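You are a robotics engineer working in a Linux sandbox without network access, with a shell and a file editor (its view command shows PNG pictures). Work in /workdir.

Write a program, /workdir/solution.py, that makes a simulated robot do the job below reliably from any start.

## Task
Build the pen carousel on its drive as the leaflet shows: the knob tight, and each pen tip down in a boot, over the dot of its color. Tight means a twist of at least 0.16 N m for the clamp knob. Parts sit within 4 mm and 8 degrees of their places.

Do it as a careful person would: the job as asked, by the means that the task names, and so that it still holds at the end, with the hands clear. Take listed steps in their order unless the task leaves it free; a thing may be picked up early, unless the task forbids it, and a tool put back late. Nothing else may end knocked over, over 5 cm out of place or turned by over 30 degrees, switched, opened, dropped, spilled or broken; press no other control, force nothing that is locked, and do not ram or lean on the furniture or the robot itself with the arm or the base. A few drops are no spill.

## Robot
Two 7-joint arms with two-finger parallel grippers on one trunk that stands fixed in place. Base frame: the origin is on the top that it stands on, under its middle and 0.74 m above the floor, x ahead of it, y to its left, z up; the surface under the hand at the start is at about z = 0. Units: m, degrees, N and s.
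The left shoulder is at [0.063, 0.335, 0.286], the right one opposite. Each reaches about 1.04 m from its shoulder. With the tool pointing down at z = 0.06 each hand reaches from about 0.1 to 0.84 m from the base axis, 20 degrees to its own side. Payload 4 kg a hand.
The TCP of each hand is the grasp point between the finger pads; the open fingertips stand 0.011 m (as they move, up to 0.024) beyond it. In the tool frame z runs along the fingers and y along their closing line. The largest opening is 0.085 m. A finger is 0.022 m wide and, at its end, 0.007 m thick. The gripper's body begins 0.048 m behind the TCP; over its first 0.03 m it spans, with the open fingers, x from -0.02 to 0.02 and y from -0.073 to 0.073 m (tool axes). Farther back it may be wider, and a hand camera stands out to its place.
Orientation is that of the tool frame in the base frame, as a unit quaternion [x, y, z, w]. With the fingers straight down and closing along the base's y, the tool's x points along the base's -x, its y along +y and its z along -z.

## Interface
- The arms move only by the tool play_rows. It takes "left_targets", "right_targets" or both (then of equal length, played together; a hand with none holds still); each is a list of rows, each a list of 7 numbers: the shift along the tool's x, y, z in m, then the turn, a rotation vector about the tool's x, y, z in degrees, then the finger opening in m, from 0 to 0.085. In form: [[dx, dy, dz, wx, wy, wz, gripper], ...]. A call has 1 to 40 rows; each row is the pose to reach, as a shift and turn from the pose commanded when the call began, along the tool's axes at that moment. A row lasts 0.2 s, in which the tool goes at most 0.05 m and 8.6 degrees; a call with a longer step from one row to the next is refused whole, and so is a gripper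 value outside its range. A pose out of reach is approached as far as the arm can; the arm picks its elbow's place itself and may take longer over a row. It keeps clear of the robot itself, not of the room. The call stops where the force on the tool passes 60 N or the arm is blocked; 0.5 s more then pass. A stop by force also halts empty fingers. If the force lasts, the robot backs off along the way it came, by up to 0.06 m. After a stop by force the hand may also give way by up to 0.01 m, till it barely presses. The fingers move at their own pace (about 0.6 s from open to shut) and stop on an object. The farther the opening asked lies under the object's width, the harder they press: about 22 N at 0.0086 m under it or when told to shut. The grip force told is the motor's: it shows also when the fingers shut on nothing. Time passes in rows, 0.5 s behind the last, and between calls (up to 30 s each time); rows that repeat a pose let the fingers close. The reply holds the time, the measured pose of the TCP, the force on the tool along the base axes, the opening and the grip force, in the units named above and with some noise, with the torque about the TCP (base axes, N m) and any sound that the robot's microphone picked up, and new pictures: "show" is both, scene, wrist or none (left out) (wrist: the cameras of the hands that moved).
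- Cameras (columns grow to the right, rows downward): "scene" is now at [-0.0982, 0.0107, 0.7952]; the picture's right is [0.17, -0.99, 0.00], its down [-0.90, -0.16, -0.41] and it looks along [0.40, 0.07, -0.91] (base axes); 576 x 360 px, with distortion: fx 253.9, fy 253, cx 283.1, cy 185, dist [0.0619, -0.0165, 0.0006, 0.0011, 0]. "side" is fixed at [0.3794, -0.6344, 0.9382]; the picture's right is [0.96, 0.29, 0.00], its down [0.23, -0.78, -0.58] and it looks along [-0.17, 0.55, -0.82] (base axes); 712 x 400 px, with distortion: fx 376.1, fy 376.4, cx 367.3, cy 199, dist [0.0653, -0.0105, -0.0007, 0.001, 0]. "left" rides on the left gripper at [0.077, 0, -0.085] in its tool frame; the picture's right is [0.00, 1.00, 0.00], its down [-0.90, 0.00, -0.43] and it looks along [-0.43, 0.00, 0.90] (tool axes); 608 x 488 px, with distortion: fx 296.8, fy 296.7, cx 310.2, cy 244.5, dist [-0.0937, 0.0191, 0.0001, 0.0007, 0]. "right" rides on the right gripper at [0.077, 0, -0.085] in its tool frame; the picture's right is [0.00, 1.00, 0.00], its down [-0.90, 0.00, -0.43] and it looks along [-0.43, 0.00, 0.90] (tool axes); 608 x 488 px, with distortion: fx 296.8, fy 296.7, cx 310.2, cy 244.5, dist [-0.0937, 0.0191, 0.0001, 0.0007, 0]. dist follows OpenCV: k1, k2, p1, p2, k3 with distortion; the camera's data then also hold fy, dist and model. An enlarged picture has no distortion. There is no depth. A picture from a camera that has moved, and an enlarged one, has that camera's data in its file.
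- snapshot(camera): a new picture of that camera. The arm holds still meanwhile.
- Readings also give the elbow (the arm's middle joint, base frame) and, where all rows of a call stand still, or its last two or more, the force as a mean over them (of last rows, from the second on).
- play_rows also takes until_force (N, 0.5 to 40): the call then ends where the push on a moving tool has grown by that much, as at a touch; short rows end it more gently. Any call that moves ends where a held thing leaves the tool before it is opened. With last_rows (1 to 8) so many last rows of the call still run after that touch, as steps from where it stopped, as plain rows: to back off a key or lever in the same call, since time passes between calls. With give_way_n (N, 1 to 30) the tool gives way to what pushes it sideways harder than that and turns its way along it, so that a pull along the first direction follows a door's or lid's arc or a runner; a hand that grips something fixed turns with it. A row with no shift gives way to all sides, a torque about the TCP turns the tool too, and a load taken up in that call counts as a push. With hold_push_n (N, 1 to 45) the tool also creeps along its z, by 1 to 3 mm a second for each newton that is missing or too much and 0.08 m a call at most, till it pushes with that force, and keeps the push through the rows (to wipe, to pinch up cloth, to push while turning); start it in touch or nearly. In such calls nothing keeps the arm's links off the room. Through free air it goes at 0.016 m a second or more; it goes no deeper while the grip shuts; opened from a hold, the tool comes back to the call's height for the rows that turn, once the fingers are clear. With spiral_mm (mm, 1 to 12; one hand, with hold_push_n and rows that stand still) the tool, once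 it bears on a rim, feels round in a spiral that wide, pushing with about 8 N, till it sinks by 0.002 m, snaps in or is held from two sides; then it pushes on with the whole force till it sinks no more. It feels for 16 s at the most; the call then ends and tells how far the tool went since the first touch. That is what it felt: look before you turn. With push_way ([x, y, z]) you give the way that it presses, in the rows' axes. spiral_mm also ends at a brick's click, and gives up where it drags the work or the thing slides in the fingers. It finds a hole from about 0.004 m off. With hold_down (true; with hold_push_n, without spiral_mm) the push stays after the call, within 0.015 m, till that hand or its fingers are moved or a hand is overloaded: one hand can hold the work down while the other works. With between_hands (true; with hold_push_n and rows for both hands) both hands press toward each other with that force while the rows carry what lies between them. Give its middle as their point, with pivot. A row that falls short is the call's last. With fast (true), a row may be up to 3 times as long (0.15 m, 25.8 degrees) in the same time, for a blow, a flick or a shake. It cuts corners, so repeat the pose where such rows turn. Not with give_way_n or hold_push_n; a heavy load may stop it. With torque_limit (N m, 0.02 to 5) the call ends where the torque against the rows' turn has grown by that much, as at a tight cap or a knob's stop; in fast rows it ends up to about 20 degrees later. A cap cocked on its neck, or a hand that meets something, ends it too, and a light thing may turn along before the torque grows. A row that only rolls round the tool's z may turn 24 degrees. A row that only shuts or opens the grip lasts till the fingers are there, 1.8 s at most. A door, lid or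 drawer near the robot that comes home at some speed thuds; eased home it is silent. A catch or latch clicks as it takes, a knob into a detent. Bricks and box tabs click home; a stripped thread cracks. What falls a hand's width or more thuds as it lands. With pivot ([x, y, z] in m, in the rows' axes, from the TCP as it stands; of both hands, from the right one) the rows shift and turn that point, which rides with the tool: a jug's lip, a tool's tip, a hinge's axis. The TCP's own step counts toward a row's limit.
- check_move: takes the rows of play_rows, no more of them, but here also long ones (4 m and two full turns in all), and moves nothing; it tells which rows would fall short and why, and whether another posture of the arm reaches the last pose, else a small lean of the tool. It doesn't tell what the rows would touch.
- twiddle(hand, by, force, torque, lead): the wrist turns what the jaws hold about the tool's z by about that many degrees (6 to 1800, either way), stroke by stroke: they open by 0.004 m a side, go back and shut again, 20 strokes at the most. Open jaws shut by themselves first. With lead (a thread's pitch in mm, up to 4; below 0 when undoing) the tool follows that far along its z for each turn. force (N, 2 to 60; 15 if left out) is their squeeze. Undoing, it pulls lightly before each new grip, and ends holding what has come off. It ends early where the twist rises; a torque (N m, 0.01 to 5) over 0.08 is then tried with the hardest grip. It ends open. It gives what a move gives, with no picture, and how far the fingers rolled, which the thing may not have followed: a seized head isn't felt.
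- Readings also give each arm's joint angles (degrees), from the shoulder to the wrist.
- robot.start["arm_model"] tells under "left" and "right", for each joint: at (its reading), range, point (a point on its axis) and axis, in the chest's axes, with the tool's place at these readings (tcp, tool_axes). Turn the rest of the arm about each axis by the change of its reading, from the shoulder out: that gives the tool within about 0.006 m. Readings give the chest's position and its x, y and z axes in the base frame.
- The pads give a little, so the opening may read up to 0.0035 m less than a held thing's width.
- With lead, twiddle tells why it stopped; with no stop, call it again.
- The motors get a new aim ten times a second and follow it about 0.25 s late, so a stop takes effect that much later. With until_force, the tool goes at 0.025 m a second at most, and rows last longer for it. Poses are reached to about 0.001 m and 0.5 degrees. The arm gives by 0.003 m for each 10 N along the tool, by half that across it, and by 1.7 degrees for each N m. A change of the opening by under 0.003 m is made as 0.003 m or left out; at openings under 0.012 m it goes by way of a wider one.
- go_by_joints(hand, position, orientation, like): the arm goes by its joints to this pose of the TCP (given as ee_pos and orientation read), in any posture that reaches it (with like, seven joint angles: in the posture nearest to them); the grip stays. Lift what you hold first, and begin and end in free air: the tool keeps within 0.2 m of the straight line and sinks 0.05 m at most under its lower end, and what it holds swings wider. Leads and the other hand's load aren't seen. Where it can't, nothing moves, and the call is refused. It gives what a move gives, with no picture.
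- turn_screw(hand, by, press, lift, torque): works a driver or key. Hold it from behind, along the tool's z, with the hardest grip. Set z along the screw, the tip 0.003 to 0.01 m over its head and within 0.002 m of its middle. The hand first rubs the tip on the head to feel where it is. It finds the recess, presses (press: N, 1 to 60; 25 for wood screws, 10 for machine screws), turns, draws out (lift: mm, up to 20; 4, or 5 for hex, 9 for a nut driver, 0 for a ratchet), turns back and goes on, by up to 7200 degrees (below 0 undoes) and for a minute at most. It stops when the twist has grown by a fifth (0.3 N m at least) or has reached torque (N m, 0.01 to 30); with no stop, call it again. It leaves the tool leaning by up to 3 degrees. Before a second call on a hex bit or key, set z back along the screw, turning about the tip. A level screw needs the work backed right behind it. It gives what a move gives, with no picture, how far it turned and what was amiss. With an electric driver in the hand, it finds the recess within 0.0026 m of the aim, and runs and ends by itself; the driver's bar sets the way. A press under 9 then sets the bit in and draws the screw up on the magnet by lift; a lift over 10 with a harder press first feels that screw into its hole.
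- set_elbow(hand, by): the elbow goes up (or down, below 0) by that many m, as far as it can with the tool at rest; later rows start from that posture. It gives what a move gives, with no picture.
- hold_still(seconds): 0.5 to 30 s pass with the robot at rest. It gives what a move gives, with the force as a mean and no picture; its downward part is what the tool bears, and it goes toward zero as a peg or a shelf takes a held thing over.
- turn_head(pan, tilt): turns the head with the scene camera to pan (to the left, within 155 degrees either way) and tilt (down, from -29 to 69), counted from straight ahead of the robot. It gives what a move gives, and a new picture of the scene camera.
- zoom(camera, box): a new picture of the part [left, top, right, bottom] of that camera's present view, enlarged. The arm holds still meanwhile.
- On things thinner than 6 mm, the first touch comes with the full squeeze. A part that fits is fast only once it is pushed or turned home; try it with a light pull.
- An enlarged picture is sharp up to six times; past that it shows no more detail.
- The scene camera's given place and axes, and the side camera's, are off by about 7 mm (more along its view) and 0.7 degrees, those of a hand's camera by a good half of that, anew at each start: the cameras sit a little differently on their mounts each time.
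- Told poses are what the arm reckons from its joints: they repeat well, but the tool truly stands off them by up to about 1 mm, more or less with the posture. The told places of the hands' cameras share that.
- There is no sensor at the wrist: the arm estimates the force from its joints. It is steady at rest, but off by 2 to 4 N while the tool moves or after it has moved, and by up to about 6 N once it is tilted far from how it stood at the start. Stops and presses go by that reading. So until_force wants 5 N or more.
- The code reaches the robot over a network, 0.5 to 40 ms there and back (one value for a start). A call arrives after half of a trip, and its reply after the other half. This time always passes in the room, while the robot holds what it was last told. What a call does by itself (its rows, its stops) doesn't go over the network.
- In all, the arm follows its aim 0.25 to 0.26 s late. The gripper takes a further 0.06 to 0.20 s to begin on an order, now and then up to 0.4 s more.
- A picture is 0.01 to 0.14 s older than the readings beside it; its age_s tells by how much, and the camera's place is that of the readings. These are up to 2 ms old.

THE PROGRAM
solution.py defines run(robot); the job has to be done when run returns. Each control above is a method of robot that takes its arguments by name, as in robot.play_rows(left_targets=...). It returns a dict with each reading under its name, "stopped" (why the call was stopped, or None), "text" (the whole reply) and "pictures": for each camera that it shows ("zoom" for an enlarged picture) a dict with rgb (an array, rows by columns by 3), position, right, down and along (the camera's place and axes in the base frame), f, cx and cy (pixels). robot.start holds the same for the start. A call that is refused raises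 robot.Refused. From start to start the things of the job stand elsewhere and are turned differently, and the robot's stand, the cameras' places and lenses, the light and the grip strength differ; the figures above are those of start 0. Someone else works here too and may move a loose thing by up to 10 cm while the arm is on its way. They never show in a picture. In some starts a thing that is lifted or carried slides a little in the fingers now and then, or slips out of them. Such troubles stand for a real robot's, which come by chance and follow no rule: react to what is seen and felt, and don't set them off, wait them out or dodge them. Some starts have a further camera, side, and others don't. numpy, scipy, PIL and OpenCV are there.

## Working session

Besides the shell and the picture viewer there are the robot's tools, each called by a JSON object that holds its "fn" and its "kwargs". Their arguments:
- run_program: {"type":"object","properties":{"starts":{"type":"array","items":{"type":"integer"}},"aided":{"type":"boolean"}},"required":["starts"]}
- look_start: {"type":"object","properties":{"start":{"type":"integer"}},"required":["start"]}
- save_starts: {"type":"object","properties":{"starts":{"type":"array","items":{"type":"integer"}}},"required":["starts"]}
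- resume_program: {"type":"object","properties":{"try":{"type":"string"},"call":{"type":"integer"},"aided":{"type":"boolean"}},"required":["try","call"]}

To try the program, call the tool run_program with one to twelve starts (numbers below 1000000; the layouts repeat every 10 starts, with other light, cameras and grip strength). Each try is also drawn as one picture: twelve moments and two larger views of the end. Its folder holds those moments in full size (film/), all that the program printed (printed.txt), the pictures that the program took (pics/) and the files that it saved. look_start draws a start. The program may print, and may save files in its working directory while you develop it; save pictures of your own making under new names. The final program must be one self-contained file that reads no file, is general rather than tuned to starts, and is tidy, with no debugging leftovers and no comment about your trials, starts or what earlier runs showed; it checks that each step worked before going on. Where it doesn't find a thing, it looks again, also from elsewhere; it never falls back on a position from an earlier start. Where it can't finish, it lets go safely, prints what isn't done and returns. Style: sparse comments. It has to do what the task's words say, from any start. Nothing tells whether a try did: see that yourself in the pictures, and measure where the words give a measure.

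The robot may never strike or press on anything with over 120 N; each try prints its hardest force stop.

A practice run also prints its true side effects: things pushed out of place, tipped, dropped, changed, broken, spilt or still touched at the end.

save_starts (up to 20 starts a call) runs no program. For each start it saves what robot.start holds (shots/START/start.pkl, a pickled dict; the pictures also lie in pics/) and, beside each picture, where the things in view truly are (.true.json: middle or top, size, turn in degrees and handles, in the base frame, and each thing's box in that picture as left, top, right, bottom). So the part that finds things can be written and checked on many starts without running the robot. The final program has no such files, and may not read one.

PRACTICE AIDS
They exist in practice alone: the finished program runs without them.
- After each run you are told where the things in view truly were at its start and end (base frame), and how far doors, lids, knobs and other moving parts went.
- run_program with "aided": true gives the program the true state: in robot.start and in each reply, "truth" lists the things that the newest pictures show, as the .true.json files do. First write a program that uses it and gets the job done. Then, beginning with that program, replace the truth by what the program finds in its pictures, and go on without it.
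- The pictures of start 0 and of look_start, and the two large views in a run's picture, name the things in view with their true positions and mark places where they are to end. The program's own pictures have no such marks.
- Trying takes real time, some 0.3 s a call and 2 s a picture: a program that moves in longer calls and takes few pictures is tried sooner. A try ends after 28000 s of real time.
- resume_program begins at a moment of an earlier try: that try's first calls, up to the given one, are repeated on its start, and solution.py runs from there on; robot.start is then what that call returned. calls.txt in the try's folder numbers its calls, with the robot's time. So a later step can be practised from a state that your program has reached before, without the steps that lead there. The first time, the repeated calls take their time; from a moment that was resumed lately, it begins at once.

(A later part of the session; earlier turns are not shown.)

```bash
cd /workdir && cat src/a_geom.py src/b_room.py src/c_view.py
```

```text
import contextlib
import copy
import itertools
import math
from collections import Counter, deque, namedtuple

import cv2
import numpy as np
from scipy import ndimage
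from scipy.optimize import least_squares, linear_sum_assignment
from scipy.sparse.csgraph import dijkstra
from scipy.spatial.transform import Rotation

UP = np.array([0.0, 0.0, 1.0])


def rot(axis, degrees):
    """Rotation matrices about one axis; degrees may be an array."""
    a = np.radians(np.asarray(degrees, float))
    i = "xyz".index(axis)
    j, k = (i + 1) % 3, (i + 2) % 3
    m = np.zeros(a.shape + (3, 3))
    m[..., i, i] = 1
    m[..., j, j] = m[..., k, k] = np.cos(a)
    m[..., k, j] = np.sin(a)
    m[..., j, k] = -np.sin(a)
    return m


def tool_axes(azimuth, tilt=0.0, roll=0.0):
    """Fingers down, camera side toward azimuth; a tilt below 0 swings the fingertips that way."""
    return rot("z", azimuth) @ rot("x", roll) @ rot("y", tilt) @ np.diag([1.0, -1.0, -1.0])


def heading(degrees):
    a = np.radians(np.asarray(degrees, float))
    return np.stack([np.cos(a), np.sin(a), np.zeros_like(a)], -1)


def bearing(v):
    return np.degrees(np.arctan2(v[..., 1], v[..., 0]))


def wrap(degrees, period=360.0):
    return (degrees + period / 2) % period - period / 2


def unit(v):
    return v / np.maximum(np.linalg.norm(v, axis=-1, keepdims=True), 1e-12)


def at_height(p, z):
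    return np.array([p[0], p[1], z], float)


def apart(a, b):
    return float(np.hypot(a[0] - b[0], a[1] - b[1]))


class Kinematics:
    """The arm as a ball joint, an elbow and a ball joint."""

    def __init__(self, model, chest):
        points, axes = np.array(model["point"]), np.array(model["axis"])
        tcp, frame = np.array(model["tcp"]), np.array(model["tool_axes"]).T
        for j, angle in enumerate(model["at"]):
            back = Rotation.from_rotvec(-axes[j] * angle, degrees=True).as_matrix()
            points[j + 1:] = (points[j + 1:] - points[j]) @ back.T + points[j]
            axes[j + 1:] = axes[j + 1:] @ back.T
            tcp, frame = back @ (tcp - points[j]) + points[j], back @ frame
        self.sign = np.sign(axes.sum(1))
        self.shoulder = np.array([points[0, 0], points[0, 1], points[1, 2]]) + chest
        self.length = np.diff([points[1, 2], points[3, 2], points[5, 2], tcp[2]])
        self.frame = np.round(frame)
        self.range = np.array(model["range"])

    def forward(self, q):
        """Elbow, wrist, TCP and tool axes."""
        a = q * self.sign
        m = rot("z", a[..., 0]) @ rot("y", a[..., 1]) @ rot("z", a[..., 2])
        elbow = self.shoulder + m[..., 2] * self.length[0]
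        m = m @ rot("y", a[..., 3])
        wrist = elbow + m[..., 2] * self.length[1]
        m = m @ rot("z", a[..., 4]) @ rot("y", a[..., 5]) @ rot("z", a[..., 6])
        return elbow, wrist, wrist + m[..., 2] * self.length[2], m @ self.frame

    def inverse(self, p, axes, swivel):
        """Joint angles with the elbow that far from its highest place, and their room to the limits."""
        upper, fore, hand = self.length
        reach = p - hand * axes[..., 2] - self.shoulder
        far = np.linalg.norm(reach, axis=-1, keepdims=True)
        way = reach / far
        along = (upper ** 2 - fore ** 2 + far ** 2) / (2 * far)
        out = np.sqrt(np.maximum(upper ** 2 - along ** 2, 1e-8))
        top = unit(UP - way * way[..., 2:])
        s = np.radians(np.asarray(swivel, float))[..., None]
        elbow = along * way + out * (np.cos(s) * top + np.sin(s) * np.cross(way, top))
        z, lower = unit(elbow), unit(reach - elbow)
        y = unit(np.cross(z, lower))
        m = np.stack([np.cross(y, z), y, z], -1)
        bend = np.degrees(np.arccos(np.clip((z * lower).sum(-1), -1, 1))) * (along < upper)[..., 0]
        rest = np.swapaxes(m @ rot("y", bend), -1, -2) @ axes @ self.frame.T
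        a1, a2, a3 = self.ball(m, 2)
        a5, a6, a7 = self.ball(rest, 0)
        q = np.stack([a1, a2, a3, bend, a5, a6, a7], -1) * self.sign
        return q, np.minimum(q - self.range[:, 0], self.range[:, 1] - q)

    @staticmethod
    def ball(m, least):
        """The z-y-z angles of m, on the branch with the angle of that index within 90 degrees."""
        a = np.degrees([np.arctan2(m[..., 1, 2], m[..., 0, 2]), np.arccos(np.clip(m[..., 2, 2], -1, 1)),
                        np.arctan2(m[..., 2, 1], -m[..., 2, 0])])
        return np.where(np.abs(a[least]) > 90, [wrap(a[0] + 180), -a[1], wrap(a[2] + 180)], a)


LENS = np.array([0.077, 0.0, -0.085])
LENS_AXES = np.array([[0, 1, 0], [-0.903, 0, -0.43], [-0.43, 0, 0.903]])
CELL = 0.004
GRID = np.stack(np.meshgrid(np.arange(-0.2, 0.9, CELL), np.arange(-0.8, 0.8, CELL), [0.0], indexing="ij"), -1)[:, :, 0]


def fingertip(opening):
    """How far the fingertips stand beyond the TCP."""
    return math.sqrt(0.057 ** 2 - (opening / 2 - 0.0055) ** 2) - 0.0323


def hand_balls(opening):
    """Balls (x, y, z, radius) in the tool frame that make up the gripper and its camera."""
    tip, y = fingertip(opening), opening / 2
    side = [(x, y + 0.0035, tip - z, 0.0035) for x in (-0.008, 0, 0.008) for z in (0.003, 0.009, 0.016, 0.024, 0.033)]
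    side += [(x, y + 0.0085, tip - z, 0.005) for x in (-0.0065, 0, 0.0065) for z in (0.0115, 0.02, 0.03)]
    side += [(x, y + out, -z, 0.006) for x in (-0.009, 0.009)
             for out, z in ((0.008, 0.017), (0.019, 0.023), (0.029, 0.024))]
    side += [(0, y + out, -0.034, 0.016) for out in (0.012, 0.022)]
    side += [(0, out, -z, 0.023) for out, z in ((0.018, 0.07), (0.018, 0.085), (0.05, 0.062), (0.05, 0.08))]
    body = [(0, 0, -z, 0.05) for z in (0.125, 0.165, 0.21, 0.26)]
    body += [(-0.036, 0, -0.103, 0.026), (0.055, 0, -0.11, 0.026), (0.083, 0, -0.1, 0.028)]
    return np.vstack([side, np.array(side) * [1, -1, 1, 1], body])


def posed(balls, p, axes):
    centres = p[..., None, :] + balls[:, :3] @ np.swapaxes(axes, -1, -2)
    return np.concatenate([centres, np.broadcast_to(balls[:, 3:], centres.shape[:-1] + (1,))], -1)


def block(centre, top, radius=0.0, half=(0.0, 0.0), yaw=0.0):
    """An upright prism on a rectangle that is grown by radius."""
    return centre[0], centre[1], yaw, half[0], half[1], radius, top


def outside(prism, points):
    """Horizontal distance of points from a block, below 0 within its rounding."""
    x, y, yaw, length, width, radius, _ = prism
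    c, s = math.cos(math.radians(yaw)), math.sin(math.radians(yaw))
    dx, dy = points[..., 0] - x, points[..., 1] - y
    return np.hypot(np.maximum(np.abs(c * dx + s * dy) - length, 0),
                    np.maximum(np.abs(c * dy - s * dx) - width, 0)) - radius


def rim(prism, z):
    x, y, yaw, length, width, radius, _ = prism
    corners = np.array([[i * length, j * width, 0] for i in (-1, 1) for j in (-1, 1)])
    return [x, y, z] + (corners[:, None] + radius * heading(np.arange(0, 360, 30))).reshape(-1, 3) @ rot("z", yaw).T


class Room:
    """What stands where: the robot's own posts, the fixtures, the parts, and all ground not seen to be free."""

    def __init__(self):
        self.posts, self.fixtures, self.parts = [], [], []
        self.rack, self.wall = None, 0.5
        self.to_unknown = np.zeros(GRID.shape[:2])
        self.unknown_top = 0.2

    def blocks(self, skip):
        return self.fixtures + [b for part in self.parts if part not in skip for b in part.blocks()]

    def free_radius(self, points):
        cells = (points[..., :2] - GRID[0, 0, :2]) / CELL
        return ndimage.map_coordinates(self.to_unknown, cells.reshape(-1, 2).T, order=1).reshape(cells.shape[:-1])

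    def gaps(self, balls, skip=()):
        """Distance of each ball from the nearest thing but the parts to skip, up to 0.05."""
        flat = balls.reshape(-1, 4)
        z, radius = flat[:, 2], flat[:, 3]
        gap = np.hypot(self.free_radius(flat), np.maximum(z - self.unknown_top, 0))
        gap = np.minimum(gap, np.minimum(self.wall - flat[:, 1], radius + 0.05))
        for prisms in (self.posts, self.blocks(skip)):
            low = np.flatnonzero(z - radius < max([b[6] for b in prisms], default=0) + 0.05)
            near, least = flat[low], gap[low]
            for prism in prisms:
                across, over = outside(prism, near), near[:, 2] - prism[6]
                least = np.minimum(least, np.hypot(np.maximum(across, 0), np.maximum(over, 0)))
            gap[low] = least
        return (gap - radius).reshape(balls.shape[:-1])


DRIVE_TOP, DOT_RING, DOT_RADIUS = 0.0263, 0.067, 0.0075
HIDDEN = 9.0


def patch(centre, half, step):
    """Points of a level square, indexed by x and y."""
    line = np.arange(-round(half / step), round(half / step) + 1) * step
    return np.stack(np.meshgrid(line, line, [0.0], indexing="ij"), -1)[:, :, 0] + centre


def sample(image, pixels, border=0):
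    flat = np.asarray(pixels, np.float32).reshape(-1, pixels.shape[-2], 2)
    values = cv2.remap(image, flat, None, cv2.INTER_LINEAR, borderValue=(border,) * 4)
    return values.reshape(pixels.shape[:-1] + image.shape[2:])


class View:
    """An enlarged picture of a hand camera; mount corrects the told place of the camera."""

    def __init__(self, picture, offset, mount, hand):
        self.rgb = np.asarray(picture["rgb"], np.float32)
        told = np.array([picture[key] for key in ("right", "down", "along")]).T
        self.told = picture["position"] - offset, Rotation.from_matrix(told).as_matrix()
        self.focal, self.middle = picture["f"], np.array([picture["cx"], picture["cy"]])
        self.size, self.hand = np.array(self.rgb.shape[1::-1]), hand
        self.soft = cv2.GaussianBlur(np.sqrt(self.rgb + 6), (0, 0), 1.0)
        self.grain = max(float(np.median(np.linalg.norm(self.soft[2:] - self.soft[:-2], axis=-1))), 0.04)
        self.correct(mount)

    def correct(self, mount):
        place, axes = self.told
        self.place, self.axes = place + axes @ mount[:3], axes @ Rotation.from_rotvec(mount[3:]).as_matrix()

    def depth(self, points):
        return np.maximum((points - self.place) @ self.axes[:, 2], 1e-3)

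    def pixel(self, points):
        return (points - self.place) @ self.axes[:, :2] * (self.focal / self.depth(points))[..., None] + self.middle

    def ground(self, pixels, z):
        rays = (np.asarray(pixels) - self.middle) / self.focal @ self.axes[:, :2].T + self.axes[:, 2]
        return self.place + rays * ((z - self.place[2]) / np.minimum(rays[..., 2:], -0.05))

    def across(self, point):
        """The two directions in which a shift of that point shows."""
        ray = unit(point - self.place)
        side = unit(np.cross(self.axes[:, 1], ray))
        return np.array([side, np.cross(ray, side)])

    def at(self, image, points, border=0):
        return sample(image, self.pixel(points), border)

    def cover(self, solids=()):
        """For each pixel the top of the hand or of the highest of these convex sets of points there, else -1."""
        tops = np.full(self.rgb.shape[:2], -1, np.float32)
        for points in sorted(solids, key=lambda points: points[:, 2].max()):
            points = points[self.depth(points) > 0.03]
            if len(points) > 2:
                outline = cv2.convexHull(np.round(np.clip(self.pixel(points), -1e4, 1e4)).astype(np.int32))
                cv2.fillConvexPoly(tops, outline, float(points[:, 2].max()))
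        balls = self.hand[self.depth(self.hand[:, :3]) > 0.08]
        for pixel, radius in zip(self.pixel(balls[:, :3]), (balls[:, 3] + 0.0015) / self.depth(balls[:, :3])):
            cv2.circle(tops, tuple(np.round(pixel).astype(int).tolist()), int(radius * self.focal), HIDDEN, -1)
        return tops


def dot_places(drive):
    """The dots of a drive at (x, y, z, yaw)."""
    return drive[:3] + DOT_RING * heading(drive[3] + 45 * np.arange(8))


def spot_drive(view):
    """The likeliest ring of eight dots on a white plate, and how clear it is."""
    step = 0.0015
    points = patch(view.ground(view.size / 2, DRIVE_TOP), min(0.24, 110 / view.focal), step)
    pale = view.at(view.rgb.min(2), points)
    radius = np.linalg.norm(patch(0, 0.012, step), axis=-1)
    core, rim = [cv2.filter2D(pale, -1, (k / k.sum()).astype(np.float32))
                 for k in (radius < 0.0055, (radius > 0.0085) & (radius < 0.0115))]
    dot = np.clip((rim - core) / (rim + 20), 0, 0.5)
    best = (0.0, None)
    for yaw in np.arange(-22.5, 22.5, 2.5):
        shifts = np.round(DOT_RING / step * heading(yaw + 45 * np.arange(8))[:, :2]).astype(int)
        score = np.sort([np.roll(dot, tuple(-s), (0, 1)) for s in shifts], 0)[:3].mean(0)
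        cell = np.unravel_index(score.argmax(), score.shape)
        if score[cell] > best[0]:
            best = float(score[cell]), np.append(points[cell], yaw)
    return best


def find_dots(view, drive):
    """Number, pixel, colour and the plate's colour for each dot that shows whole."""
    found = []
    for k, place in enumerate(dot_places(drive)):
        points = patch(place, 0.016, 0.00025)
        rgb = view.at(view.rgb, points)
        pale = cv2.GaussianBlur(rgb.min(2), (0, 0), 1.5)
        white, dark = np.percentile(pale, 70), np.median(pale[52:77, 52:77])
        labels = ndimage.label(pale < (white + dark) / 2)[0]
        inside = labels == labels[64, 64]
        if not labels[64, 64] or dark > 0.75 * white:
            continue
        middle = points[inside].mean(0)
        radius = np.linalg.norm(points - middle, axis=-1)
        size = math.sqrt(inside.sum() / math.pi) * 0.00025
        if abs(size - DOT_RADIUS) < 0.0007 and radius[inside].max() < size + 0.0007:
            plate = np.median(rgb[(radius > 0.009) & (radius < 0.011)], 0)
            found.append((k, view.pixel(middle), np.median(rgb[radius < 0.005], 0), plate))
    return found


def calibrate(views, drive):
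    """Fits the drive's pose and the camera's mount to the dots in several views; also gives these and the error."""
    def pose(x):
        return np.array([x[0], x[1], DRIVE_TOP, x[2]])

    def errors(x):
        misses = [x[3:] / 0.08]
        for view, found in dots:
            view.correct(x[3:])
            places = dot_places(pose(x))[[dot[0] for dot in found]]
            off = view.pixel(places) - [dot[1] for dot in found]
            misses.append((off * view.depth(places)[:, None] / view.focal).ravel() * 1000)
        return np.concatenate(misses)

    x = np.r_[drive[[0, 1, 3]], np.zeros(6)]
    guesses = [np.append(spot[:3], x[2] + wrap(spot[3] - x[2], 45)) if score > 0.25 else drive
               for score, spot in map(spot_drive, views)]
    for _ in range(2):
        dots = [(view, found) for view, found in zip(views, map(find_dots, views, guesses)) if len(found) >= 4]
        fit = least_squares(errors, x, x_scale=[1, 1, 500] + [1] * 6, loss="soft_l1", f_scale=0.5)
        x, guesses = fit.x, [pose(fit.x)] * len(views)
        for view in views:
            view.correct(x[3:])
    return pose(x), x[3:], [dot for _, found in dots for dot in found], float(np.sqrt(np.mean(fit.fun ** 2)))


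def chroma(rgb):
    """Log colour ratios as complex numbers: the angle is the hue."""
    red, green, blue = np.moveaxis(np.log(rgb + 3), -1, 0)
    return red - green + 1j * (blue - green)


def ramp(value, start, end):
    return np.clip((value - start) / (end - start), 0, 1).astype(np.float32)


def mismatch(colour, others):
    """How unlike a colour is to each of the others, all relative to the mat's brightness."""
    a, b = chroma(60 * np.asarray(colour)), chroma(60 * np.asarray(others))
    hue = np.abs(np.angle(a / (b + 1e-6))) * np.minimum(np.minimum(np.abs(a), np.abs(b)), 1)
    brightness = np.log((np.max(colour) + 0.15) / (np.max(others, -1) + 0.15))
    return np.sqrt((1.5 * hue) ** 2 + (0.4 * (np.abs(a) - np.abs(b))) ** 2 + (0.5 * brightness) ** 2)


def tint_of(tone, brightness):
    """A unit vector of the hue's cosine and sine, darkness and paleness."""
    vivid, pale = ramp(np.abs(tone + 0.05 - 0.13j), 0.33, 0.6), ramp(brightness, 0.85, 1.35)
    hue = np.angle(tone)
    return unit(np.stack([vivid * np.cos(hue), vivid * np.sin(hue), (1 - vivid) * (1 - pale), (1 - vivid) * pale], -1))


class Palette:
    """How one camera shows the drive's plate, its dots and the mat."""

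    def __init__(self, survey, dots):
        plate = np.median([dot[3] / dot[3].mean() for dot in dots if dot[3].max() < 250] or [np.ones(3)], 0)
        self.balance = (1 / plate).astype(np.float32)
        pixels = chroma(np.array([view.rgb[::8, ::8] for view in survey]) * self.balance)
        self.mat = complex(np.median(pixels.real), np.median(pixels.imag))
        self.dots = 2.6 * np.array([np.median([dot[2] / dot[3] for dot in dots if dot[0] == k], 0) for k in range(8)])

    def read(self, view):
        """Adds to a view how far each pixel is mat, its colour relative to the mat's brightness, and its tint."""
        rgb = cv2.GaussianBlur(view.rgb, (0, 0), max(0.8, view.focal / 900)) * self.balance
        tone = chroma(rgb)
        along = tone / self.mat
        plain = (np.abs(along.real - 1) < 0.6) & (np.abs(along.imag) < 0.3)
        small = cv2.resize(np.dstack([plain, plain * along.real, plain * rgb.mean(2)]).astype(np.float32), (38, 30),
                           interpolation=cv2.INTER_AREA)
        small = cv2.GaussianBlur(small, (0, 0), view.focal / 300) + 0.02 * small.mean((0, 1)) + [1e-5, 1e-5, 8e-4]
        local = cv2.resize(small[..., 1:] / small[..., :1], rgb.shape[1::-1])
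        level = along.real / local[..., 0]
        view.mat = ramp(level, 0.3, 0.65) * ramp(level, 2.0, 1.55) * ramp(np.abs(along.imag), 0.7, 0.35)
        view.dots, view.relative = self.dots, (rgb / local[..., 1:]).astype(np.float32)
        view.wood = ramp(np.cos(np.angle(tone) + 0.85), 0.7, 0.85) * ramp(np.abs(tone), 0.15, 0.25)
        view.tint = (tint_of(tone, view.relative.mean(2)) * (1 - view.mat)[..., None]).astype(np.float32)
```

```bash
cd /workdir && cat src/d_parts.py
```

```text
SOCKETS = 42 * heading(45 * np.arange(8))[:, :2]
# A part is made of frusta (x, y, low, low radius, high, high radius) in mm, from the middle of its bottom.
SHAPES = {name: np.array(frusta) / 1000 for name, frusta in {
    "wheel": [(0, 0, 0, 55, 4, 55), (0, 0, 4, 14, 24, 14)] + [(x, y, 4, 10.5, 12, 10.5) for x, y in SOCKETS],
    "boot": [(0, 0, 0, 7.6, 18.7, 7.9)],
    "sleeve": [(0, 0, 0, 12.5, 17, 12.5)],
    "guide": [(0, 0, 0, 33, 4, 33), (0, 0, 4, 14, 20, 14)] + [(x, y, 0, 11, 5, 11) for x, y in SOCKETS],
    "knob": [(0, 0, 0, 7.5, 12, 7.5), (0, 0, 12, 14.6, 24, 14.6)],
    "pen": [(0, 0, 0, 0.6, 11.7, 3.1), (0, 0, 11.7, 3.1, 16.7, 6), (0, 0, 16.7, 6, 33, 6), (0, 0, 33, 8.2, 36, 8.2),
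            (0, 0, 36, 6, 55, 6)]}.items()}
# Further sharp rims (x, y, height, radius) in mm.
RIMS = {"boot": [(0, 0, 17.7, 4.8)], "sleeve": [(0, 0, 17, 8.9)], "guide": [(x, y, 5, 7.3) for x, y in SOCKETS]}
TINTS = {kind: unit(np.array(tint)) for kind, tint in {
    "wheel": (-0.1, 0.4, 1, 0), "boot": (1, -0.12, 0, 0), "sleeve": (0, 0, 0.3, 1), "guide": (0, 0, 0, 1),
    "knob": (-0.1, 0.4, 1, 0)}.items()}
ROUND = heading(np.arange(0, 360, 7.5))
COLLAR, UNSURE = 0.0345, 0.35


def lying(way):
    """Axes of a part whose top points along a bearing."""
    return rot("z", way) @ rot("y", 90)


class Part:
    def __init__(self, kind, p, axes, dot=None):
        self.kind, self.p, self.axes, self.dot = kind, np.array(p, float), axes, dot
        self.shape = SHAPES[kind]
        self.height, self.radius = self.shape[:, 4].max(), self.shape[:, 3].max()
        self.large = kind in ("wheel", "guide")
        self.score, self.support, self.fitted, self.unlike = 1.0, 0.0, False, None

    def along(self, distance):
        return self.p + distance * self.axes[:, 2]

    @property
    def middle(self):
        """The middle of the part; of a pen, that of its coloured barrel."""
        return self.along(COLLAR if self.kind == "pen" else self.height / 2)

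    def place(self, points):
        return self.p + points @ self.axes.T

    def solids(self):
        """The two rims of each thin slice."""
        slices = []
        for x, y, low, r, high, s in self.shape:
            rims = np.linspace([x, y, low] + r * ROUND, [x, y, high] + s * ROUND, math.ceil((high - low) / 0.006) + 1)
            slices += [self.place(np.vstack(pair)) for pair in zip(rims, rims[1:])]
        return slices

    def blocks(self):
        flat = math.hypot(*self.axes[:2, 2])
        prisms = []
        for x, y, low, r, high, s in self.shape:
            a, b = self.place(np.array([[x, y, low], [x, y, high]]))
            radius = max(r, s) if flat < 0.7 else (r + s) / 2
            top = max(a[2], b[2]) + radius * flat
            half, rounding = (apart(a, b) / 2, radius * (flat > 0.7)), radius * (flat <= 0.7)
            prisms.append(block((a + b) / 2, top, rounding, half, bearing(b - a)))
        return prisms

    def balls(self):
        balls = [(x, y, z, max(r, s)) for x, y, low, r, high, s in self.shape if r < 0.03
                 for z in np.linspace(low, high, 5)[1::2]]
        return np.column_stack([self.place(np.array(balls)[:, :3]), np.array(balls)[:, 3]])

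    def core(self, share=0.6):
        """Points within the part's coloured body, at that share of its radius."""
        return self.place(np.array([[x, y, z] + share * min(r, s) * way
                                    for x, y, low, r, high, s in self.shape if r > 0.001
                                    for z in np.linspace(low + 0.001, high - 0.001, int((high - low) / 0.006) + 1)
                                    for way in ROUND[::8]]))

    def overlaps(self, other):
        return apart(self.middle, other.middle) < 0.11 and any(
            (outside(prism, b.core()) <= 0).any() for a, b in ((self, other), (other, self)) for prism in a.blocks())

    def moved(self, p, axes):
        """The part carried along with a frame."""
        part = copy.copy(self)
        part.p, part.axes = p + axes @ self.p, axes @ self.axes
        return part

    def within(self, p, axes):
        """The part as seen from a frame."""
        return self.moved(-axes.T @ p, axes.T)

    def turned(self, axes, middle):
        """The part with these axes and that middle."""
        turn = axes @ self.axes.T
        return self.moved(middle - turn @ self.middle, turn)

    def flipped(self):
        return self.turned(self.axes @ rot("x", 180), self.middle)


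def ring(radius, near, far, count=16, centre=(0, 0)):
    """Template points (x, y, height on the near side, height on the far side) in mm."""
    return [(centre[0] + x, centre[1] + y, near, far) for x, y, _ in radius * heading(np.arange(count) * 360 / count)]


def strip(xs, ys, z):
    return [(x, y, z, z) for x in xs for y in ys]


# Kind, its points of one colour, those round them, and turns to try.
TEMPLATES = [
    ("wheel", ring(50, 2, 4) + ring(28, 4, 4, 8), ring(61, 0, 4, 24), [0]),
    ("guide", ring(28, 4, 4) + [p for c in SOCKETS for p in ring(8.7, 5, 5, 4, c)],
     ring(57, 0, 5, 24) + ring(42, 2, 2, 8), np.arange(0, 45, 5)),
    ("pen", strip(np.linspace(-11, 25, 10), (-3.5, 0, 3.5), 8.5) + strip([7], (-6.5, 6.5), 8.5),
     strip((-15, -9, -3, 1, 14, 20, 25), (-9.5, 9.5), 8.5) + strip((-24, -19, 31, 33), (-4, 0, 4), 8.5),
     np.arange(0, 360, 12)),
    ("knob", ring(12, 11, 24) + ring(6, 24, 24, 6), ring(18.5, 6, 24), [0]),
    ("sleeve", ring(10.7, 17, 17), ring(15.5, 0, 17) + ring(5, 17, 17, 8), [0]),
    ("boot", ring(6.3, 3, 19, 8) + ring(6.7, 19, 19, 8), ring(11, 0, 19), [0])]


def template_points(view, centres, points, turn):
    points = np.array(points) / 1000
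    offsets = points[:, :2] @ rot("z", turn)[:2, :2].T
    far = (centres[:, :2] - view.place[:2]) @ offsets.T > 0
    heights = np.where(far, points[:, 3], points[:, 2])
    return centres[:, None] + np.dstack([np.broadcast_to(offsets, far.shape + (2,)), heights])


def match(view, seen, centres, kind, inner, outer, turn):
    """How well the template fits at each centre: one colour within, and others, mostly mat, round it."""
    pixels = [view.pixel(template_points(view, centres, points, turn)) for points in (inner, outer)]
    shown = [sample(seen, where) for where in pixels]
    tints = [sample(view.tint, where) for where in pixels]
    own = unit((tints[0] * shown[0][..., None]).sum(1))
    within, around = [(np.clip(np.einsum("ijk,ik->ij", t, own), 0, 1) * s).sum(1) / (s.sum(1) + 1e-6)
                      for t, s in zip(tints, shown)]
    on_mat = (sample(view.mat, pixels[1]) * shown[1]).sum(1) / (shown[1].sum(1) + 1e-6)
    hidden = 0.4 * (1 - shown[0].mean(1)) + 0.15 * (1 - shown[1].mean(1))
    score = within - around - hidden - 2 * np.maximum(0.45 - on_mat, 0)
    if kind == "pen":
        tip = view.pixel(template_points(view, centres, strip((-23, -20.5, -18), [0], 7), turn))
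        metal = np.maximum(1 - sample(view.mat, tip), 0.6 * (1 - sample(seen, tip)))
        return score - 0.25 * (1 - metal.mean(1))
    return score - 2 * np.maximum(0.8 - own @ TINTS[kind], 0)


def detect(view, cover, prisms, kinds=SHAPES):
    """Possible parts in their usual poses on the mat, outside these blocks."""
    seen = (cover < 0).astype(np.float32)
    points = patch(view.ground(view.size / 2, 0), min(0.28, 150 / view.focal), 0.0015)
    free = np.all([outside(prism, points) > 0.002 for prism in prisms], 0)
    solid = view.at((1 - view.mat) * seen, points + 0.008 * UP)
    bulk = ndimage.uniform_filter(solid, 31)
    near = ndimage.binary_closing(solid > 0.5, iterations=7) & (bulk < 0.85)
    lattice = np.indices(solid.shape)
    found = []
    for kind, inner, outer, turns in TEMPLATES:
        model = Part(kind, [-0.0275, 0, 0.0082], lying(0)) if kind == "pen" else Part(kind, np.zeros(3), np.eye(3))
        if model.large:
            wide = (bulk > 0.75) & (ndimage.uniform_filter(solid, 85) < 0.85)
            cells = np.argwhere(free & wide & (lattice % 2 == 0).all(0))
        else:
            cells = np.argwhere(free & near & ((lattice.sum(0) % 2 == 0) | (len(turns) == 1)))
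        if kind not in kinds or not len(cells):
            continue
        centres = points[tuple(cells.T)]
        scores = np.array([match(view, seen, centres, kind, inner, outer, turn) for turn in turns])
        best = scores.max(0)
        while best.max() > 0.62:
            i = best.argmax()
            found.append(model.moved(centres[i], rot("z", turns[scores[:, i].argmax()])))
            found[-1].score = best[i]
            best[np.linalg.norm(centres - centres[i], axis=1) < 1.3 * model.radius] = 0
    return found


def edges(view, part):
    """Points and directions of the part's edges that it doesn't hide itself."""
    eye = part.axes.T @ (view.place - part.p)
    points, ways, owners = [], [], []

    def add(places, directions, owner):
        points.append(places)
        ways.append(np.broadcast_to(directions, places.shape))
        owners.extend([owner] * len(places))

    def add_rim(x, y, z, radius, owner):
        angles = np.linspace(0, 360, int(min(radius, 0.03) * 4000) + 4, endpoint=False)
        add([x, y, z] + radius * heading(angles), heading(angles + 90), owner)

    for i, (x, y, low, r, high, s) in enumerate(part.shape):
        add_rim(x, y, low, r, i)
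        add_rim(x, y, high, s, i)
        toward = eye - [x, y, low]
        level_with_eye = r + (s - r) / (high - low) * toward[2]
        spread = math.degrees(math.acos(np.clip(level_with_eye / math.hypot(*toward[:2]), -1, 1)))
        for way in heading(bearing(toward) + np.array([-spread, spread])) if spread > 45 else []:
            a, b = [x, y, low] + r * way, [x, y, high] + s * way
            add(np.linspace(a, b, int((high - low) / 0.0012) + 2)[1:-1], unit(b - a), i)
    if eye[2] > abs(eye[0]) + abs(eye[1]):
        for x, y, z, radius in np.reshape(RIMS.get(part.kind, []), (-1, 4)) / 1000:
            add_rim(x, y, z, radius, -1)
    for angle in (0, 90, 180, 270) if part.large else []:
        side = heading(angle + 90)
        add(part.height * UP + 0.00615 * heading(angle) + np.linspace(-0.005, 0.005, 9)[:, None] * side, side, -1)
    points, ways, owners = np.vstack(points), np.vstack(ways), np.array(owners)
    steps = np.array([0, 0.5, 1, 2, 4, 7, 11, 16, 22, 30]) / 1000
    rays = points[:, None] + unit(eye - points)[:, None] * steps[:, None]
    hidden = np.zeros(len(points), bool)
    for i, (x, y, low, r, high, s) in enumerate(part.shape):
        z = rays[..., 2]
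        radius = r + (s - r) * np.clip((z - low) / (high - low), 0, 1)
        depth = np.minimum(radius - np.hypot(rays[..., 0] - x, rays[..., 1] - y), np.minimum(z - low, high - z))
        hidden |= (owners >= 0) & ((depth > 0.0001).any(1) | ((depth[:, 0] > -0.0001) & (owners != i)))
    return part.place(points[~hidden]), ways[~hidden] @ part.axes.T


def edge_profiles(view, cover, points, ways, steps):
    """The points that show, their normals in the picture, and the edge strength at these steps along them."""
    if len(points):
        shown = view.at(cover, points[None], HIDDEN)[0] < points[:, 2] + 0.0015
        points, ways = points[shown], ways[shown]
    if len(points) < 12:
        return points, None, None
    pixels = view.pixel(points)
    tangents = unit(view.pixel(points + 1e-4 * ways) - pixels)
    normals = tangents[:, ::-1] * [1, -1]
    lines = pixels[:, None] + normals[:, None] * steps[:, None]
    slope = sum(sample(view.soft, lines + (normals + k * tangents)[:, None])
                - sample(view.soft, lines + (k * tangents - normals)[:, None]) for k in (-1.5, 0, 1.5))
    clear = sample(cover, lines, HIDDEN) < points[:, 2:] + 0.0015
    return points, normals, np.linalg.norm(slope, axis=-1) / (3 * view.grain) * clear


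def fit_edges(sights, model, shifts, turns, pivot, reaches=(0.004, 0.002, 0.001, 0.0007)):
    """The shift and turn that lay a model's edges on those in the sights, and the share of them that agree.

    A sight is a view with its cover; model gives the edges for a view, shift and turn."""
    p, axes, support = np.zeros(3), np.eye(3), 0.0
    scales = [view.focal / view.depth(pivot) for view, _ in sights]
    pixel = 1 / np.mean(scales)
    for reach in np.maximum(reaches, 3 * pixel):
        steps, centre = np.linspace(-reach, reach, 33), p + axes @ pivot
        slopes, strength = [], []
        for (view, cover), scale in zip(sights, scales):
            points, normals, profiles = edge_profiles(view, cover, *model(view, p, axes), steps * scale)
            if profiles is not None:
                motions = [np.broadcast_to(v, points.shape) for v in shifts]
                motions += [np.cross(w, points - centre) for w in turns]
                moves = view.pixel(points + 1e-4 * np.array(motions)) - view.pixel(points)
                slopes.append((moves * normals).sum(2).T / (1e-4 * scale))
                strength.append(profiles)
        if not slopes:
            return p, axes, 0.0
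        slopes, strength = np.vstack(slopes), np.vstack(strength)
        peaks = (strength >= ndimage.maximum_filter1d(strength, 3, axis=1)) * strength ** 2 / (strength ** 2 + 16)
        peaks[:, [0, -1]] = 0
        x, stiff = np.zeros(slopes.shape[1]), np.diag([0.01] * len(shifts) + [2e-5] * len(turns))
        for width in reach * np.array([0.7, 0.5, 0.35, 0.25, 0.2, 0.2]):
            weights = peaks * np.exp(-0.5 * ((steps - (slopes @ x)[:, None]) / max(width, 0.8 * pixel)) ** 2)
            weights /= weights.sum(1, keepdims=True) + 0.1
            x = np.linalg.solve(slopes.T * weights.sum(1) @ slopes + stiff, slopes.T @ weights @ steps)
        turn = Rotation.from_rotvec(x[len(shifts):] @ np.reshape(turns, (-1, 3))).as_matrix()
        p, axes = centre + x[:len(shifts)] @ np.array(shifts) + turn @ (p - centre), turn @ axes
        near = np.abs(steps - (slopes @ x)[:, None]) < max(0.0005, 1.1 * pixel)
        support = float((peaks * near).max(1).mean())
    return p, axes, support


def fit_part(sights, part, shifts, turns=(), **options):
    p, axes, support = fit_edges(sights, lambda view, *pose: edges(view, part.moved(*pose)), shifts, turns,
                                 part.middle, **options)
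    part = part.moved(p, axes)
    part.support = support
    return part


def turned_to_fit(view, cover, part):
    """A wheel or guide turned so that its sockets and its square hole lie on those in the picture."""
    def strength(angle):
        points, ways = edges(view, Part(part.kind, part.p, part.axes @ rot("z", angle)))
        off_axis = np.abs(np.linalg.norm(np.cross(points - part.p, part.axes[:, 2]), axis=1) - 0.042) < 0.0112
        profiles = edge_profiles(view, cover, points[off_axis], ways[off_axis], np.linspace(-1.5, 1.5, 7))[2]
        return 0 if profiles is None else np.minimum(profiles.max(1), 6).mean()

    angle = max(np.arange(0, 45, 1.5), key=strength)
    round_hole = [part.place(part.height * UP + 0.0072 * heading(angle + a + np.arange(0, 360, 90))) for a in (0, 45)]
    flats, corners = [view.at(view.rgb, points[None]).mean() for points in round_hole]
    return part.turned(part.axes @ rot("z", angle + 45 * (flats < corners)), part.middle)


def refine(sights, part):
    """A resting part, shifted and turned level until it fits its edges."""
    level = np.eye(3)[:2]
    if abs(part.axes[2, 2]) < 0.9:
        return fit_part(sights, part, level, [UP, unit(np.cross(UP, part.axes[:, 2]))] if part.kind == "pen" else [UP])
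    if not part.large:
        return fit_part(sights, part, level)
    part = turned_to_fit(*sights[0], fit_part(sights, part, level, reaches=(0.004, 0.002)))
    return fit_part(sights, part, level, [UP], reaches=(0.002, 0.001, 0.0007))


def openness(sights, boot):
    """Above 0 where the boot's top shows a hole or its bottom shows none, below 0 for the reverse."""
    votes = 0.0
    for view, _ in sights:
        facing = unit(view.place - boot.middle) @ boot.axes[:, 2]
        end = boot.height * (facing > 0) * UP
        hole, wall = [np.median(view.at(view.rgb, boot.place(end + r * ROUND)[None])[..., 0]) + 3
                      for r in (0.0025, 0.0062)]
        votes += facing ** 3 * np.clip(4 * (0.75 - hole / wall), -1, 1)
    return votes


def unlike_dots(sights, pen):
    """How unlike the pen's barrel is to each dot."""
    unlike = []
    for view, cover in sights:
        aside = unit(np.cross(pen.axes[:, 2], view.place - pen.middle))
        points = pen.along(np.linspace(0.019, 0.052, 24)[:, None])[:, None] + np.outer([-0.003, 0, 0.003], aside)
        shown = view.at(cover, points, HIDDEN) < points[..., 2]
        unlike += [mismatch(np.median(view.at(view.relative, points)[shown], 0), view.dots)] if shown.any() else []
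    return np.mean(unlike or [np.ones(8)], 0)


def locate(sights, likeness, part, spot, guesses):
    """A part near a spot, however it lies, from views of several sides with their maps of its colour; or None."""
    step, bulk = 0.002, 0.4 * part.radius
    grid = patch(at_height(spot, 0), 0.085, step)[:, :, None] + np.arange(-0.01, 0.125, step)[:, None] * UP
    volume = np.mean([np.where(view.at(cover, grid, HIDDEN) > grid[..., 2] + 0.002, UNSURE, view.at(like, grid))
                      for (view, cover), like in zip(sights, likeness)], 0) * (grid[..., 2] >= 0)

    def agreement(points):
        cells = np.round((points - grid[0, 0, 0]) / step).astype(int)
        return volume.ravel()[np.ravel_multi_index(np.moveaxis(cells, -1, 0), volume.shape, "clip")].mean(-1)

    centres = grid.reshape(-1, 3)[np.argsort(-ndimage.gaussian_filter(volume, bulk / step).ravel())[:750:3]]
    frames = rot("z", 137.508 * np.arange(400)) @ rot("y", np.degrees(np.arccos(np.linspace(1, -1, 400))))
    skin = (part.core(0.85) - part.middle) @ part.axes
    scores = np.array([agreement(centres[:, None] + skin @ frame.T) for frame in frames])
    guesses = list(guesses)
    for _ in range(8 if part.large else 20):
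        i, j = np.unravel_index(scores.argmax(), scores.shape)
        guesses.append(part.turned(frames[i], centres[j]))
        near = np.linalg.norm(centres - centres[j], axis=1) < 2.5 * bulk
        scores[np.ix_(frames[:, :, 2] @ frames[i, :, 2] > 0.92, near)] = 0
    fits = []
    for guess in guesses:
        guess = fit_part(sights, guess, np.eye(3), guess.axes.T[:2], reaches=(0.005, 0.003, 0.002))
        guess = turned_to_fit(*sights[0], guess) if part.large else guess
        fits.append(fit_part(sights, guess, np.eye(3), guess.axes.T[:2 + part.large], reaches=(0.002, 0.001, 0.0007)))
        fits[-1].score = agreement(fits[-1].core(0.85))
    best = max(fits, key=lambda fit: fit.support + fit.score)
    print("   locate", part.kind, best.middle, best.axes[:, 2].round(2), "support %.2f colour %.2f" % (best.support, best.score), "open %.2f" % openness(sights, best))  # DEV
    if best.support < 0.5 or best.score < 0.58:
        return None
    wrong_way = {"boot": openness(sights, best) < 0, "sleeve": best.axes[2, 2] < 0}.get(part.kind)
    return best.flipped() if wrong_way else best


def pick_out(candidates):
    """The best candidates that don't overlap; a large part outweighs the small ones that it explains."""
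    bonus = {"wheel": 0.3, "guide": 0.3, "pen": 0.12, "knob": 0.1}
    parts = []
    for part in sorted(candidates, key=lambda c: -c.score - bonus.get(c.kind, 0)):
        if not any(part.overlaps(other) for other in parts):
            parts.append(part)
    return parts
```

```bash
cd /workdir && cat src/e_arm.py
```

```text
class Trouble(Exception):
    """A step that didn't work and has to be tried anew."""


class Arm:
    def __init__(self, robot, name, room):
        self.robot, self.name, self.room = robot, name, room
        self.kinematics = Kinematics(robot.start["arm_model"][name], np.array(robot.start["chest position"]))
        self.shoulder = self.kinematics.shoulder
        self.side = np.sign(self.shoulder[1])
        self.other = self.load = self.palette = None
        self.mount, self.offset, self.failed, self.trail = np.zeros(6), np.zeros(3), [], deque(maxlen=16)
        self.read(robot.start)
        self.aim, self.at_rest = (self.p, self.axes), self.bulk()
        self.opening = min(self.width, 0.085)

    def read(self, reply):
        self.p = reply[self.name + "_ee_pos"] - self.offset
        self.axes = Rotation.from_quat(reply[self.name + "_orientation"]).as_matrix()
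        self.q = np.array(reply[self.name + "_joint angles"], float)
        self.trail.append(self.q)
        self.width, self.squeeze = reply[self.name + "_width"], reply[self.name + "_finger_force"]
        self.stopped = reply.get("stopped")
        if self.stopped or "approached as far as" in reply.get("text", ""):
            self.aim = self.p, self.axes

    def link_balls(self, q):
        """The forearm's balls, then the upper arm's."""
        elbow, wrist, _, _ = self.kinematics.forward(q)
        points = [wrist + t * (elbow - wrist) for t in (0, 0.25, 0.5, 0.75, 1)]
        points += [elbow + t * (self.shoulder - elbow) for t in (0.25, 0.5, 0.75)]
        radii = np.broadcast_to([0.065, 0.055, 0.055, 0.055, 0.07, 0.06, 0.06, 0.06], wrist.shape[:-1] + (8,))
        return np.concatenate([np.stack(points, -2), radii[..., None]], -1)

    def bulk(self):
        hand = np.vstack([hand_balls(0.085)[-13:], [0, 0, 0, 0.06]])
        return np.vstack([self.link_balls(self.q), posed(hand, self.p, self.axes)])

    def arm_gaps(self, q):
        """Distance of the links and the gripper's body from the room and from the other arm at rest."""
        rest = self.other.at_rest
        _, _, p, axes = self.kinematics.forward(q)
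        links = self.link_balls(q)
        balls = np.concatenate([links, posed(np.vstack([hand_balls(0.04)[-7:], [0, 0, -0.03, 0.07]]), p, axes)], -2)
        between = np.linalg.norm(balls[..., None, :3] - rest[:, :3], axis=-1) - balls[..., 3:] - rest[:, 3]
        return np.concatenate([self.room.gaps(links[..., :6, :]), between.min(-1) - 0.01, links[..., :1, 2] - 0.09], -1)

    def posture(self, p, axes):
        """For each path (poses along the last axis) the best joint angles, and their merit: below 0 if none will do."""
        swivels = np.array([0.0, -20, 20, -40, 40, -60, 60]).reshape((-1,) + (1,) * (p.ndim - 1))
        q, room = self.kinematics.inverse(p + 0 * swivels[..., None], axes, swivels)
        ease = ((room - [8, 6, 8, 1, 8, 5, 10]) / [20, 15, 20, 6, 20, 10, 25]).min(-1)
        ease = np.minimum(ease, np.minimum(np.abs(q[..., 5]) - 4, q[..., 3] - 25) / 12)
        smooth = np.abs(np.diff(q, axis=-2, prepend=q[..., :1, :])).max(-1) < 40
        merit = np.where(smooth, np.minimum(ease, 1), -1).min(-1)
        able = merit > 0
        merit[able] = np.minimum(merit[able], self.arm_gaps(q[able]).min((-1, -2)) / 0.03)
        merit = np.where(merit > 0, merit * (1 - np.abs(swivels[..., 0]) / 200), -1)
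        best = merit.argmax(0)[None]
        return np.take_along_axis(q, best[..., None, None], 0)[0], merit.max(0)

    def all_gaps(self, q):
        _, _, p, axes = self.kinematics.forward(q)
        balls = hand_balls(max(self.width, self.opening))
        balls = posed(balls if self.load is None else np.vstack([balls, self.load.balls()]), p, axes)
        return np.hstack([np.minimum(self.room.gaps(balls), balls[..., 2] - balls[..., 3]), self.arm_gaps(q)])

    def passable(self, start, end, margin):
        """Whether turning all joints evenly from start to end is free, and tame enough for go_by_joints."""
        q = np.linspace(start, end, int(np.abs(end - start).max() / 3) + 8)
        p = self.kinematics.forward(q)[2]
        way = p[-1] - p[0]
        along = np.clip((p - p[0]) @ way / (way @ way + 1e-9), 0, 1)
        astray = np.linalg.norm(p - p[0] - along[:, None] * way, axis=1).max()
        if astray > 0.17 or p[:, 2].min() < min(p[0, 2], p[-1, 2]) - 0.035:
            return False
        gaps = self.all_gaps(q)
        at_ends = np.minimum(gaps[0], gaps[-1])
        return bool((gaps >= np.minimum(at_ends - 0.3 * np.abs(at_ends) - 0.001, margin)).all())

    def waypoints(self, goal):
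        """Postures over both ends, between them, and in the open in front of the shoulder."""
        _, _, ends, frames = self.kinematics.forward(np.array([self.q, goal]))
        turn = Rotation.from_matrix(frames[0].T @ frames[1]).as_rotvec()
        poses = [(ends[0] + t * (ends[1] - ends[0]) + rise * UP, frames[0] @ Rotation.from_rotvec(t * turn).as_matrix())
                 for t in (0, 0.25, 0.5, 0.75, 1) for rise in (0.025, 0.06, 0.15)]
        poses += [(at_height(self.shoulder, z) + out * heading(way), tool_axes(way + spin))
                  for out, z in ((0.33, 0.3), (0.36, 0.17))
                  for way in self.side * np.array([-60, -30, 0]) for spin in range(-150, 151, 50)]
        q, merit = self.posture(*(np.array(column)[:, None] for column in zip(*poses)))
        return q[merit > 0, 0]

    def detours(self, goal, count):
        """Postures strewn round the direct way."""
        chance = np.random.default_rng(0)
        along = np.clip(chance.uniform(-0.2, 1.2, (count, 1)), 0, 1)
        q = self.q + along * (goal - self.q) + chance.normal(0, 15, (count, 7))
        low, high = self.kinematics.range.T
        return q[((q > low + 5) & (q < high - 5)).all(1) & (self.kinematics.forward(q)[3][:, 2, 2] < -0.3)]

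    def travel(self, p, axes, goal):
        """Goes by the joints to a pose with the posture goal, over waypoints where needed; False if there is no way."""
        for strewn, margin in ((0, 0.02), (400, 0.02), (400, 0.007)):
            stops = np.vstack([self.waypoints(goal), self.trail, self.detours(goal, strewn)])
            stops = stops[self.all_gaps(stops).min(1) > 0.6 * margin][:140]
            if self.follow_route(np.vstack([self.q, goal, stops]), (p, axes), margin):
                return True
        return False

    def lengths(self, nodes):
        """The length of the way between any two postures; a high way counts more with a load, which could fall far."""
        steps = nodes - nodes[:, None]
        turn = np.abs(steps).max(-1)
        if self.load is not None:
            heights = self.kinematics.forward(nodes[:, None] + np.multiply.outer([0.2, 0.5, 0.8], steps))[2][..., 2]
            turn *= 1 + 25 * np.maximum(heights - 0.17, 0).mean(0)
        return turn + 25

    def follow_route(self, nodes, end, margin):
        """Takes the shortest free route from the first posture to the second; False if there is none."""
        cost, alike = self.lengths(nodes), np.abs(nodes - nodes[:, None]).max(-1) < 15
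        here, checked, refusals = 0, set(), np.zeros(len(nodes))
        while here != 1:
            route = [here]
            following = dijkstra(cost, indices=1, directed=False, return_predecessors=True)[1]
            while route[-1] != 1:
                route.append(following[route[-1]])
                if route[-1] < 0:
                    return False
            legs = [leg for leg in zip(route, route[1:]) if leg not in checked]
            barred = next((leg for leg in legs if not self.passable(*nodes[list(leg)], margin)), None)
            checked.update(legs[:legs.index(barred)] if barred else legs)
            stop = route[1]
            if barred:
                cost[barred] = cost[barred[::-1]] = 0
            elif self.swing(*(end if stop == 1 else self.kinematics.forward(nodes[stop])[2:]), nodes[stop]):
                here = stop
            else:
                refusals += alike[stop]
                refused = np.outer(alike[here] | (refusals[stop] > 2), alike[stop])
                cost[refused | refused.T] = 0
        return True

    def swing(self, p, axes, like):
        self.aim, before = (p, axes), self.aim
        try:
            self.read(self.robot.go_by_joints(hand=self.name, position=(p + self.offset).tolist(), like=like.tolist(),
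                                              orientation=Rotation.from_matrix(axes).as_quat().tolist()))
        except self.robot.Refused:
            self.aim = before
            return False
        if self.stopped:
            raise Trouble(self.stopped)
        return True

    def go_to(self, p, axes, bonus=0.0):
        """Travels to the handiest of these poses; False if none can be reached."""
        p = np.broadcast_to(p, axes.shape[:-1])
        q, merit = self.posture(p[:, None], axes[:, None])
        free = (merit > 0) & (self.room.gaps(posed(hand_balls(self.opening), p, axes)).min(-1) > 0.01)
        order = np.argsort(np.abs(q[:, 0] - self.q).max(-1) / 300 - merit - bonus)
        return any(self.travel(p[i], axes[i], q[i, 0]) for i in order[free[order]][:3])

    def reach(self, plan, shift, posture):
        """Travels to a plan's pose, shifted."""
        if not self.travel(plan.p + shift, plan.axes, posture):
            self.shun(plan)
            raise Trouble("the %s arm has no free way" % self.name)

    def move(self, p, axes=None, step=0.045, opening=None, **options):
        """A straight move; returns why it stopped, or None."""
        start, frame = self.aim
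        axes = frame if axes is None else axes
        self.opening = self.opening if opening is None else opening
        whole = np.r_[frame.T @ (p - start), Rotation.from_matrix(frame.T @ axes).as_rotvec(degrees=True)]
        count = math.ceil(max(np.linalg.norm(whole[:3]) / step, np.linalg.norm(whole[3:]) / 8, 1))
        rows = [[*(whole * k).tolist(), float(self.opening)] for k in np.linspace(0, 1, min(count, 40) + 1)[1:]]
        self.aim = np.array(p), axes
        self.read(self.robot.play_rows(**{self.name + "_targets": rows}, **options))
        return self.stopped

    def lower(self, p):
        """Feels its way down to p; gives how far above it the tool ended."""
        self.move(p, step=0.005, until_force=10)
        return self.p[2] - p[2]

    def feel_in(self, p):
        """From a touch on a hole's rim, feels its way in; gives how far above p the tool ended."""
        self.move(self.p)
        self.move(self.aim[0], hold_push_n=6, spiral_mm=3, push_way=(self.axes.T @ -UP).tolist())
        return self.p[2] - p[2]

    def shun(self, plan):
        self.failed.append(plan)

    def check_load(self):
        if self.stopped or self.squeeze < 2:
            raise Trouble(self.stopped or "the %s slipped out" % self.load.kind)

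    def grip(self, opening):
        return self.move(self.aim[0], opening=opening)

    def zoom(self, box):
        picture = self.robot.zoom(camera=self.name, box=[int(round(v)) for v in box])["pictures"]["zoom"]
        view = View(picture, self.offset, self.mount, posed(hand_balls(self.width), self.p, self.axes))
        if self.palette:
            self.palette.read(view)
        return view

    def look(self, target, radius):
        """An enlarged picture of a ball of that radius."""
        lens = self.robot.start["pictures"][self.name]
        size = np.array(lens["rgb"].shape[1::-1])
        sight = LENS_AXES @ (self.axes.T @ (target - self.p) - LENS) - self.mount[:3]
        ahead = max(sight[2], 0.03)
        middle = np.array([lens["cx"], lens["cy"]]) + lens["f"] * sight[:2] / ahead
        half = size / size[1] * np.clip(lens["f"] * radius / ahead, size[1] / 12, size[1] / 2)
        middle = np.clip(middle, half, size - half)
        return self.zoom([*(middle - half), *(middle + half)])
```

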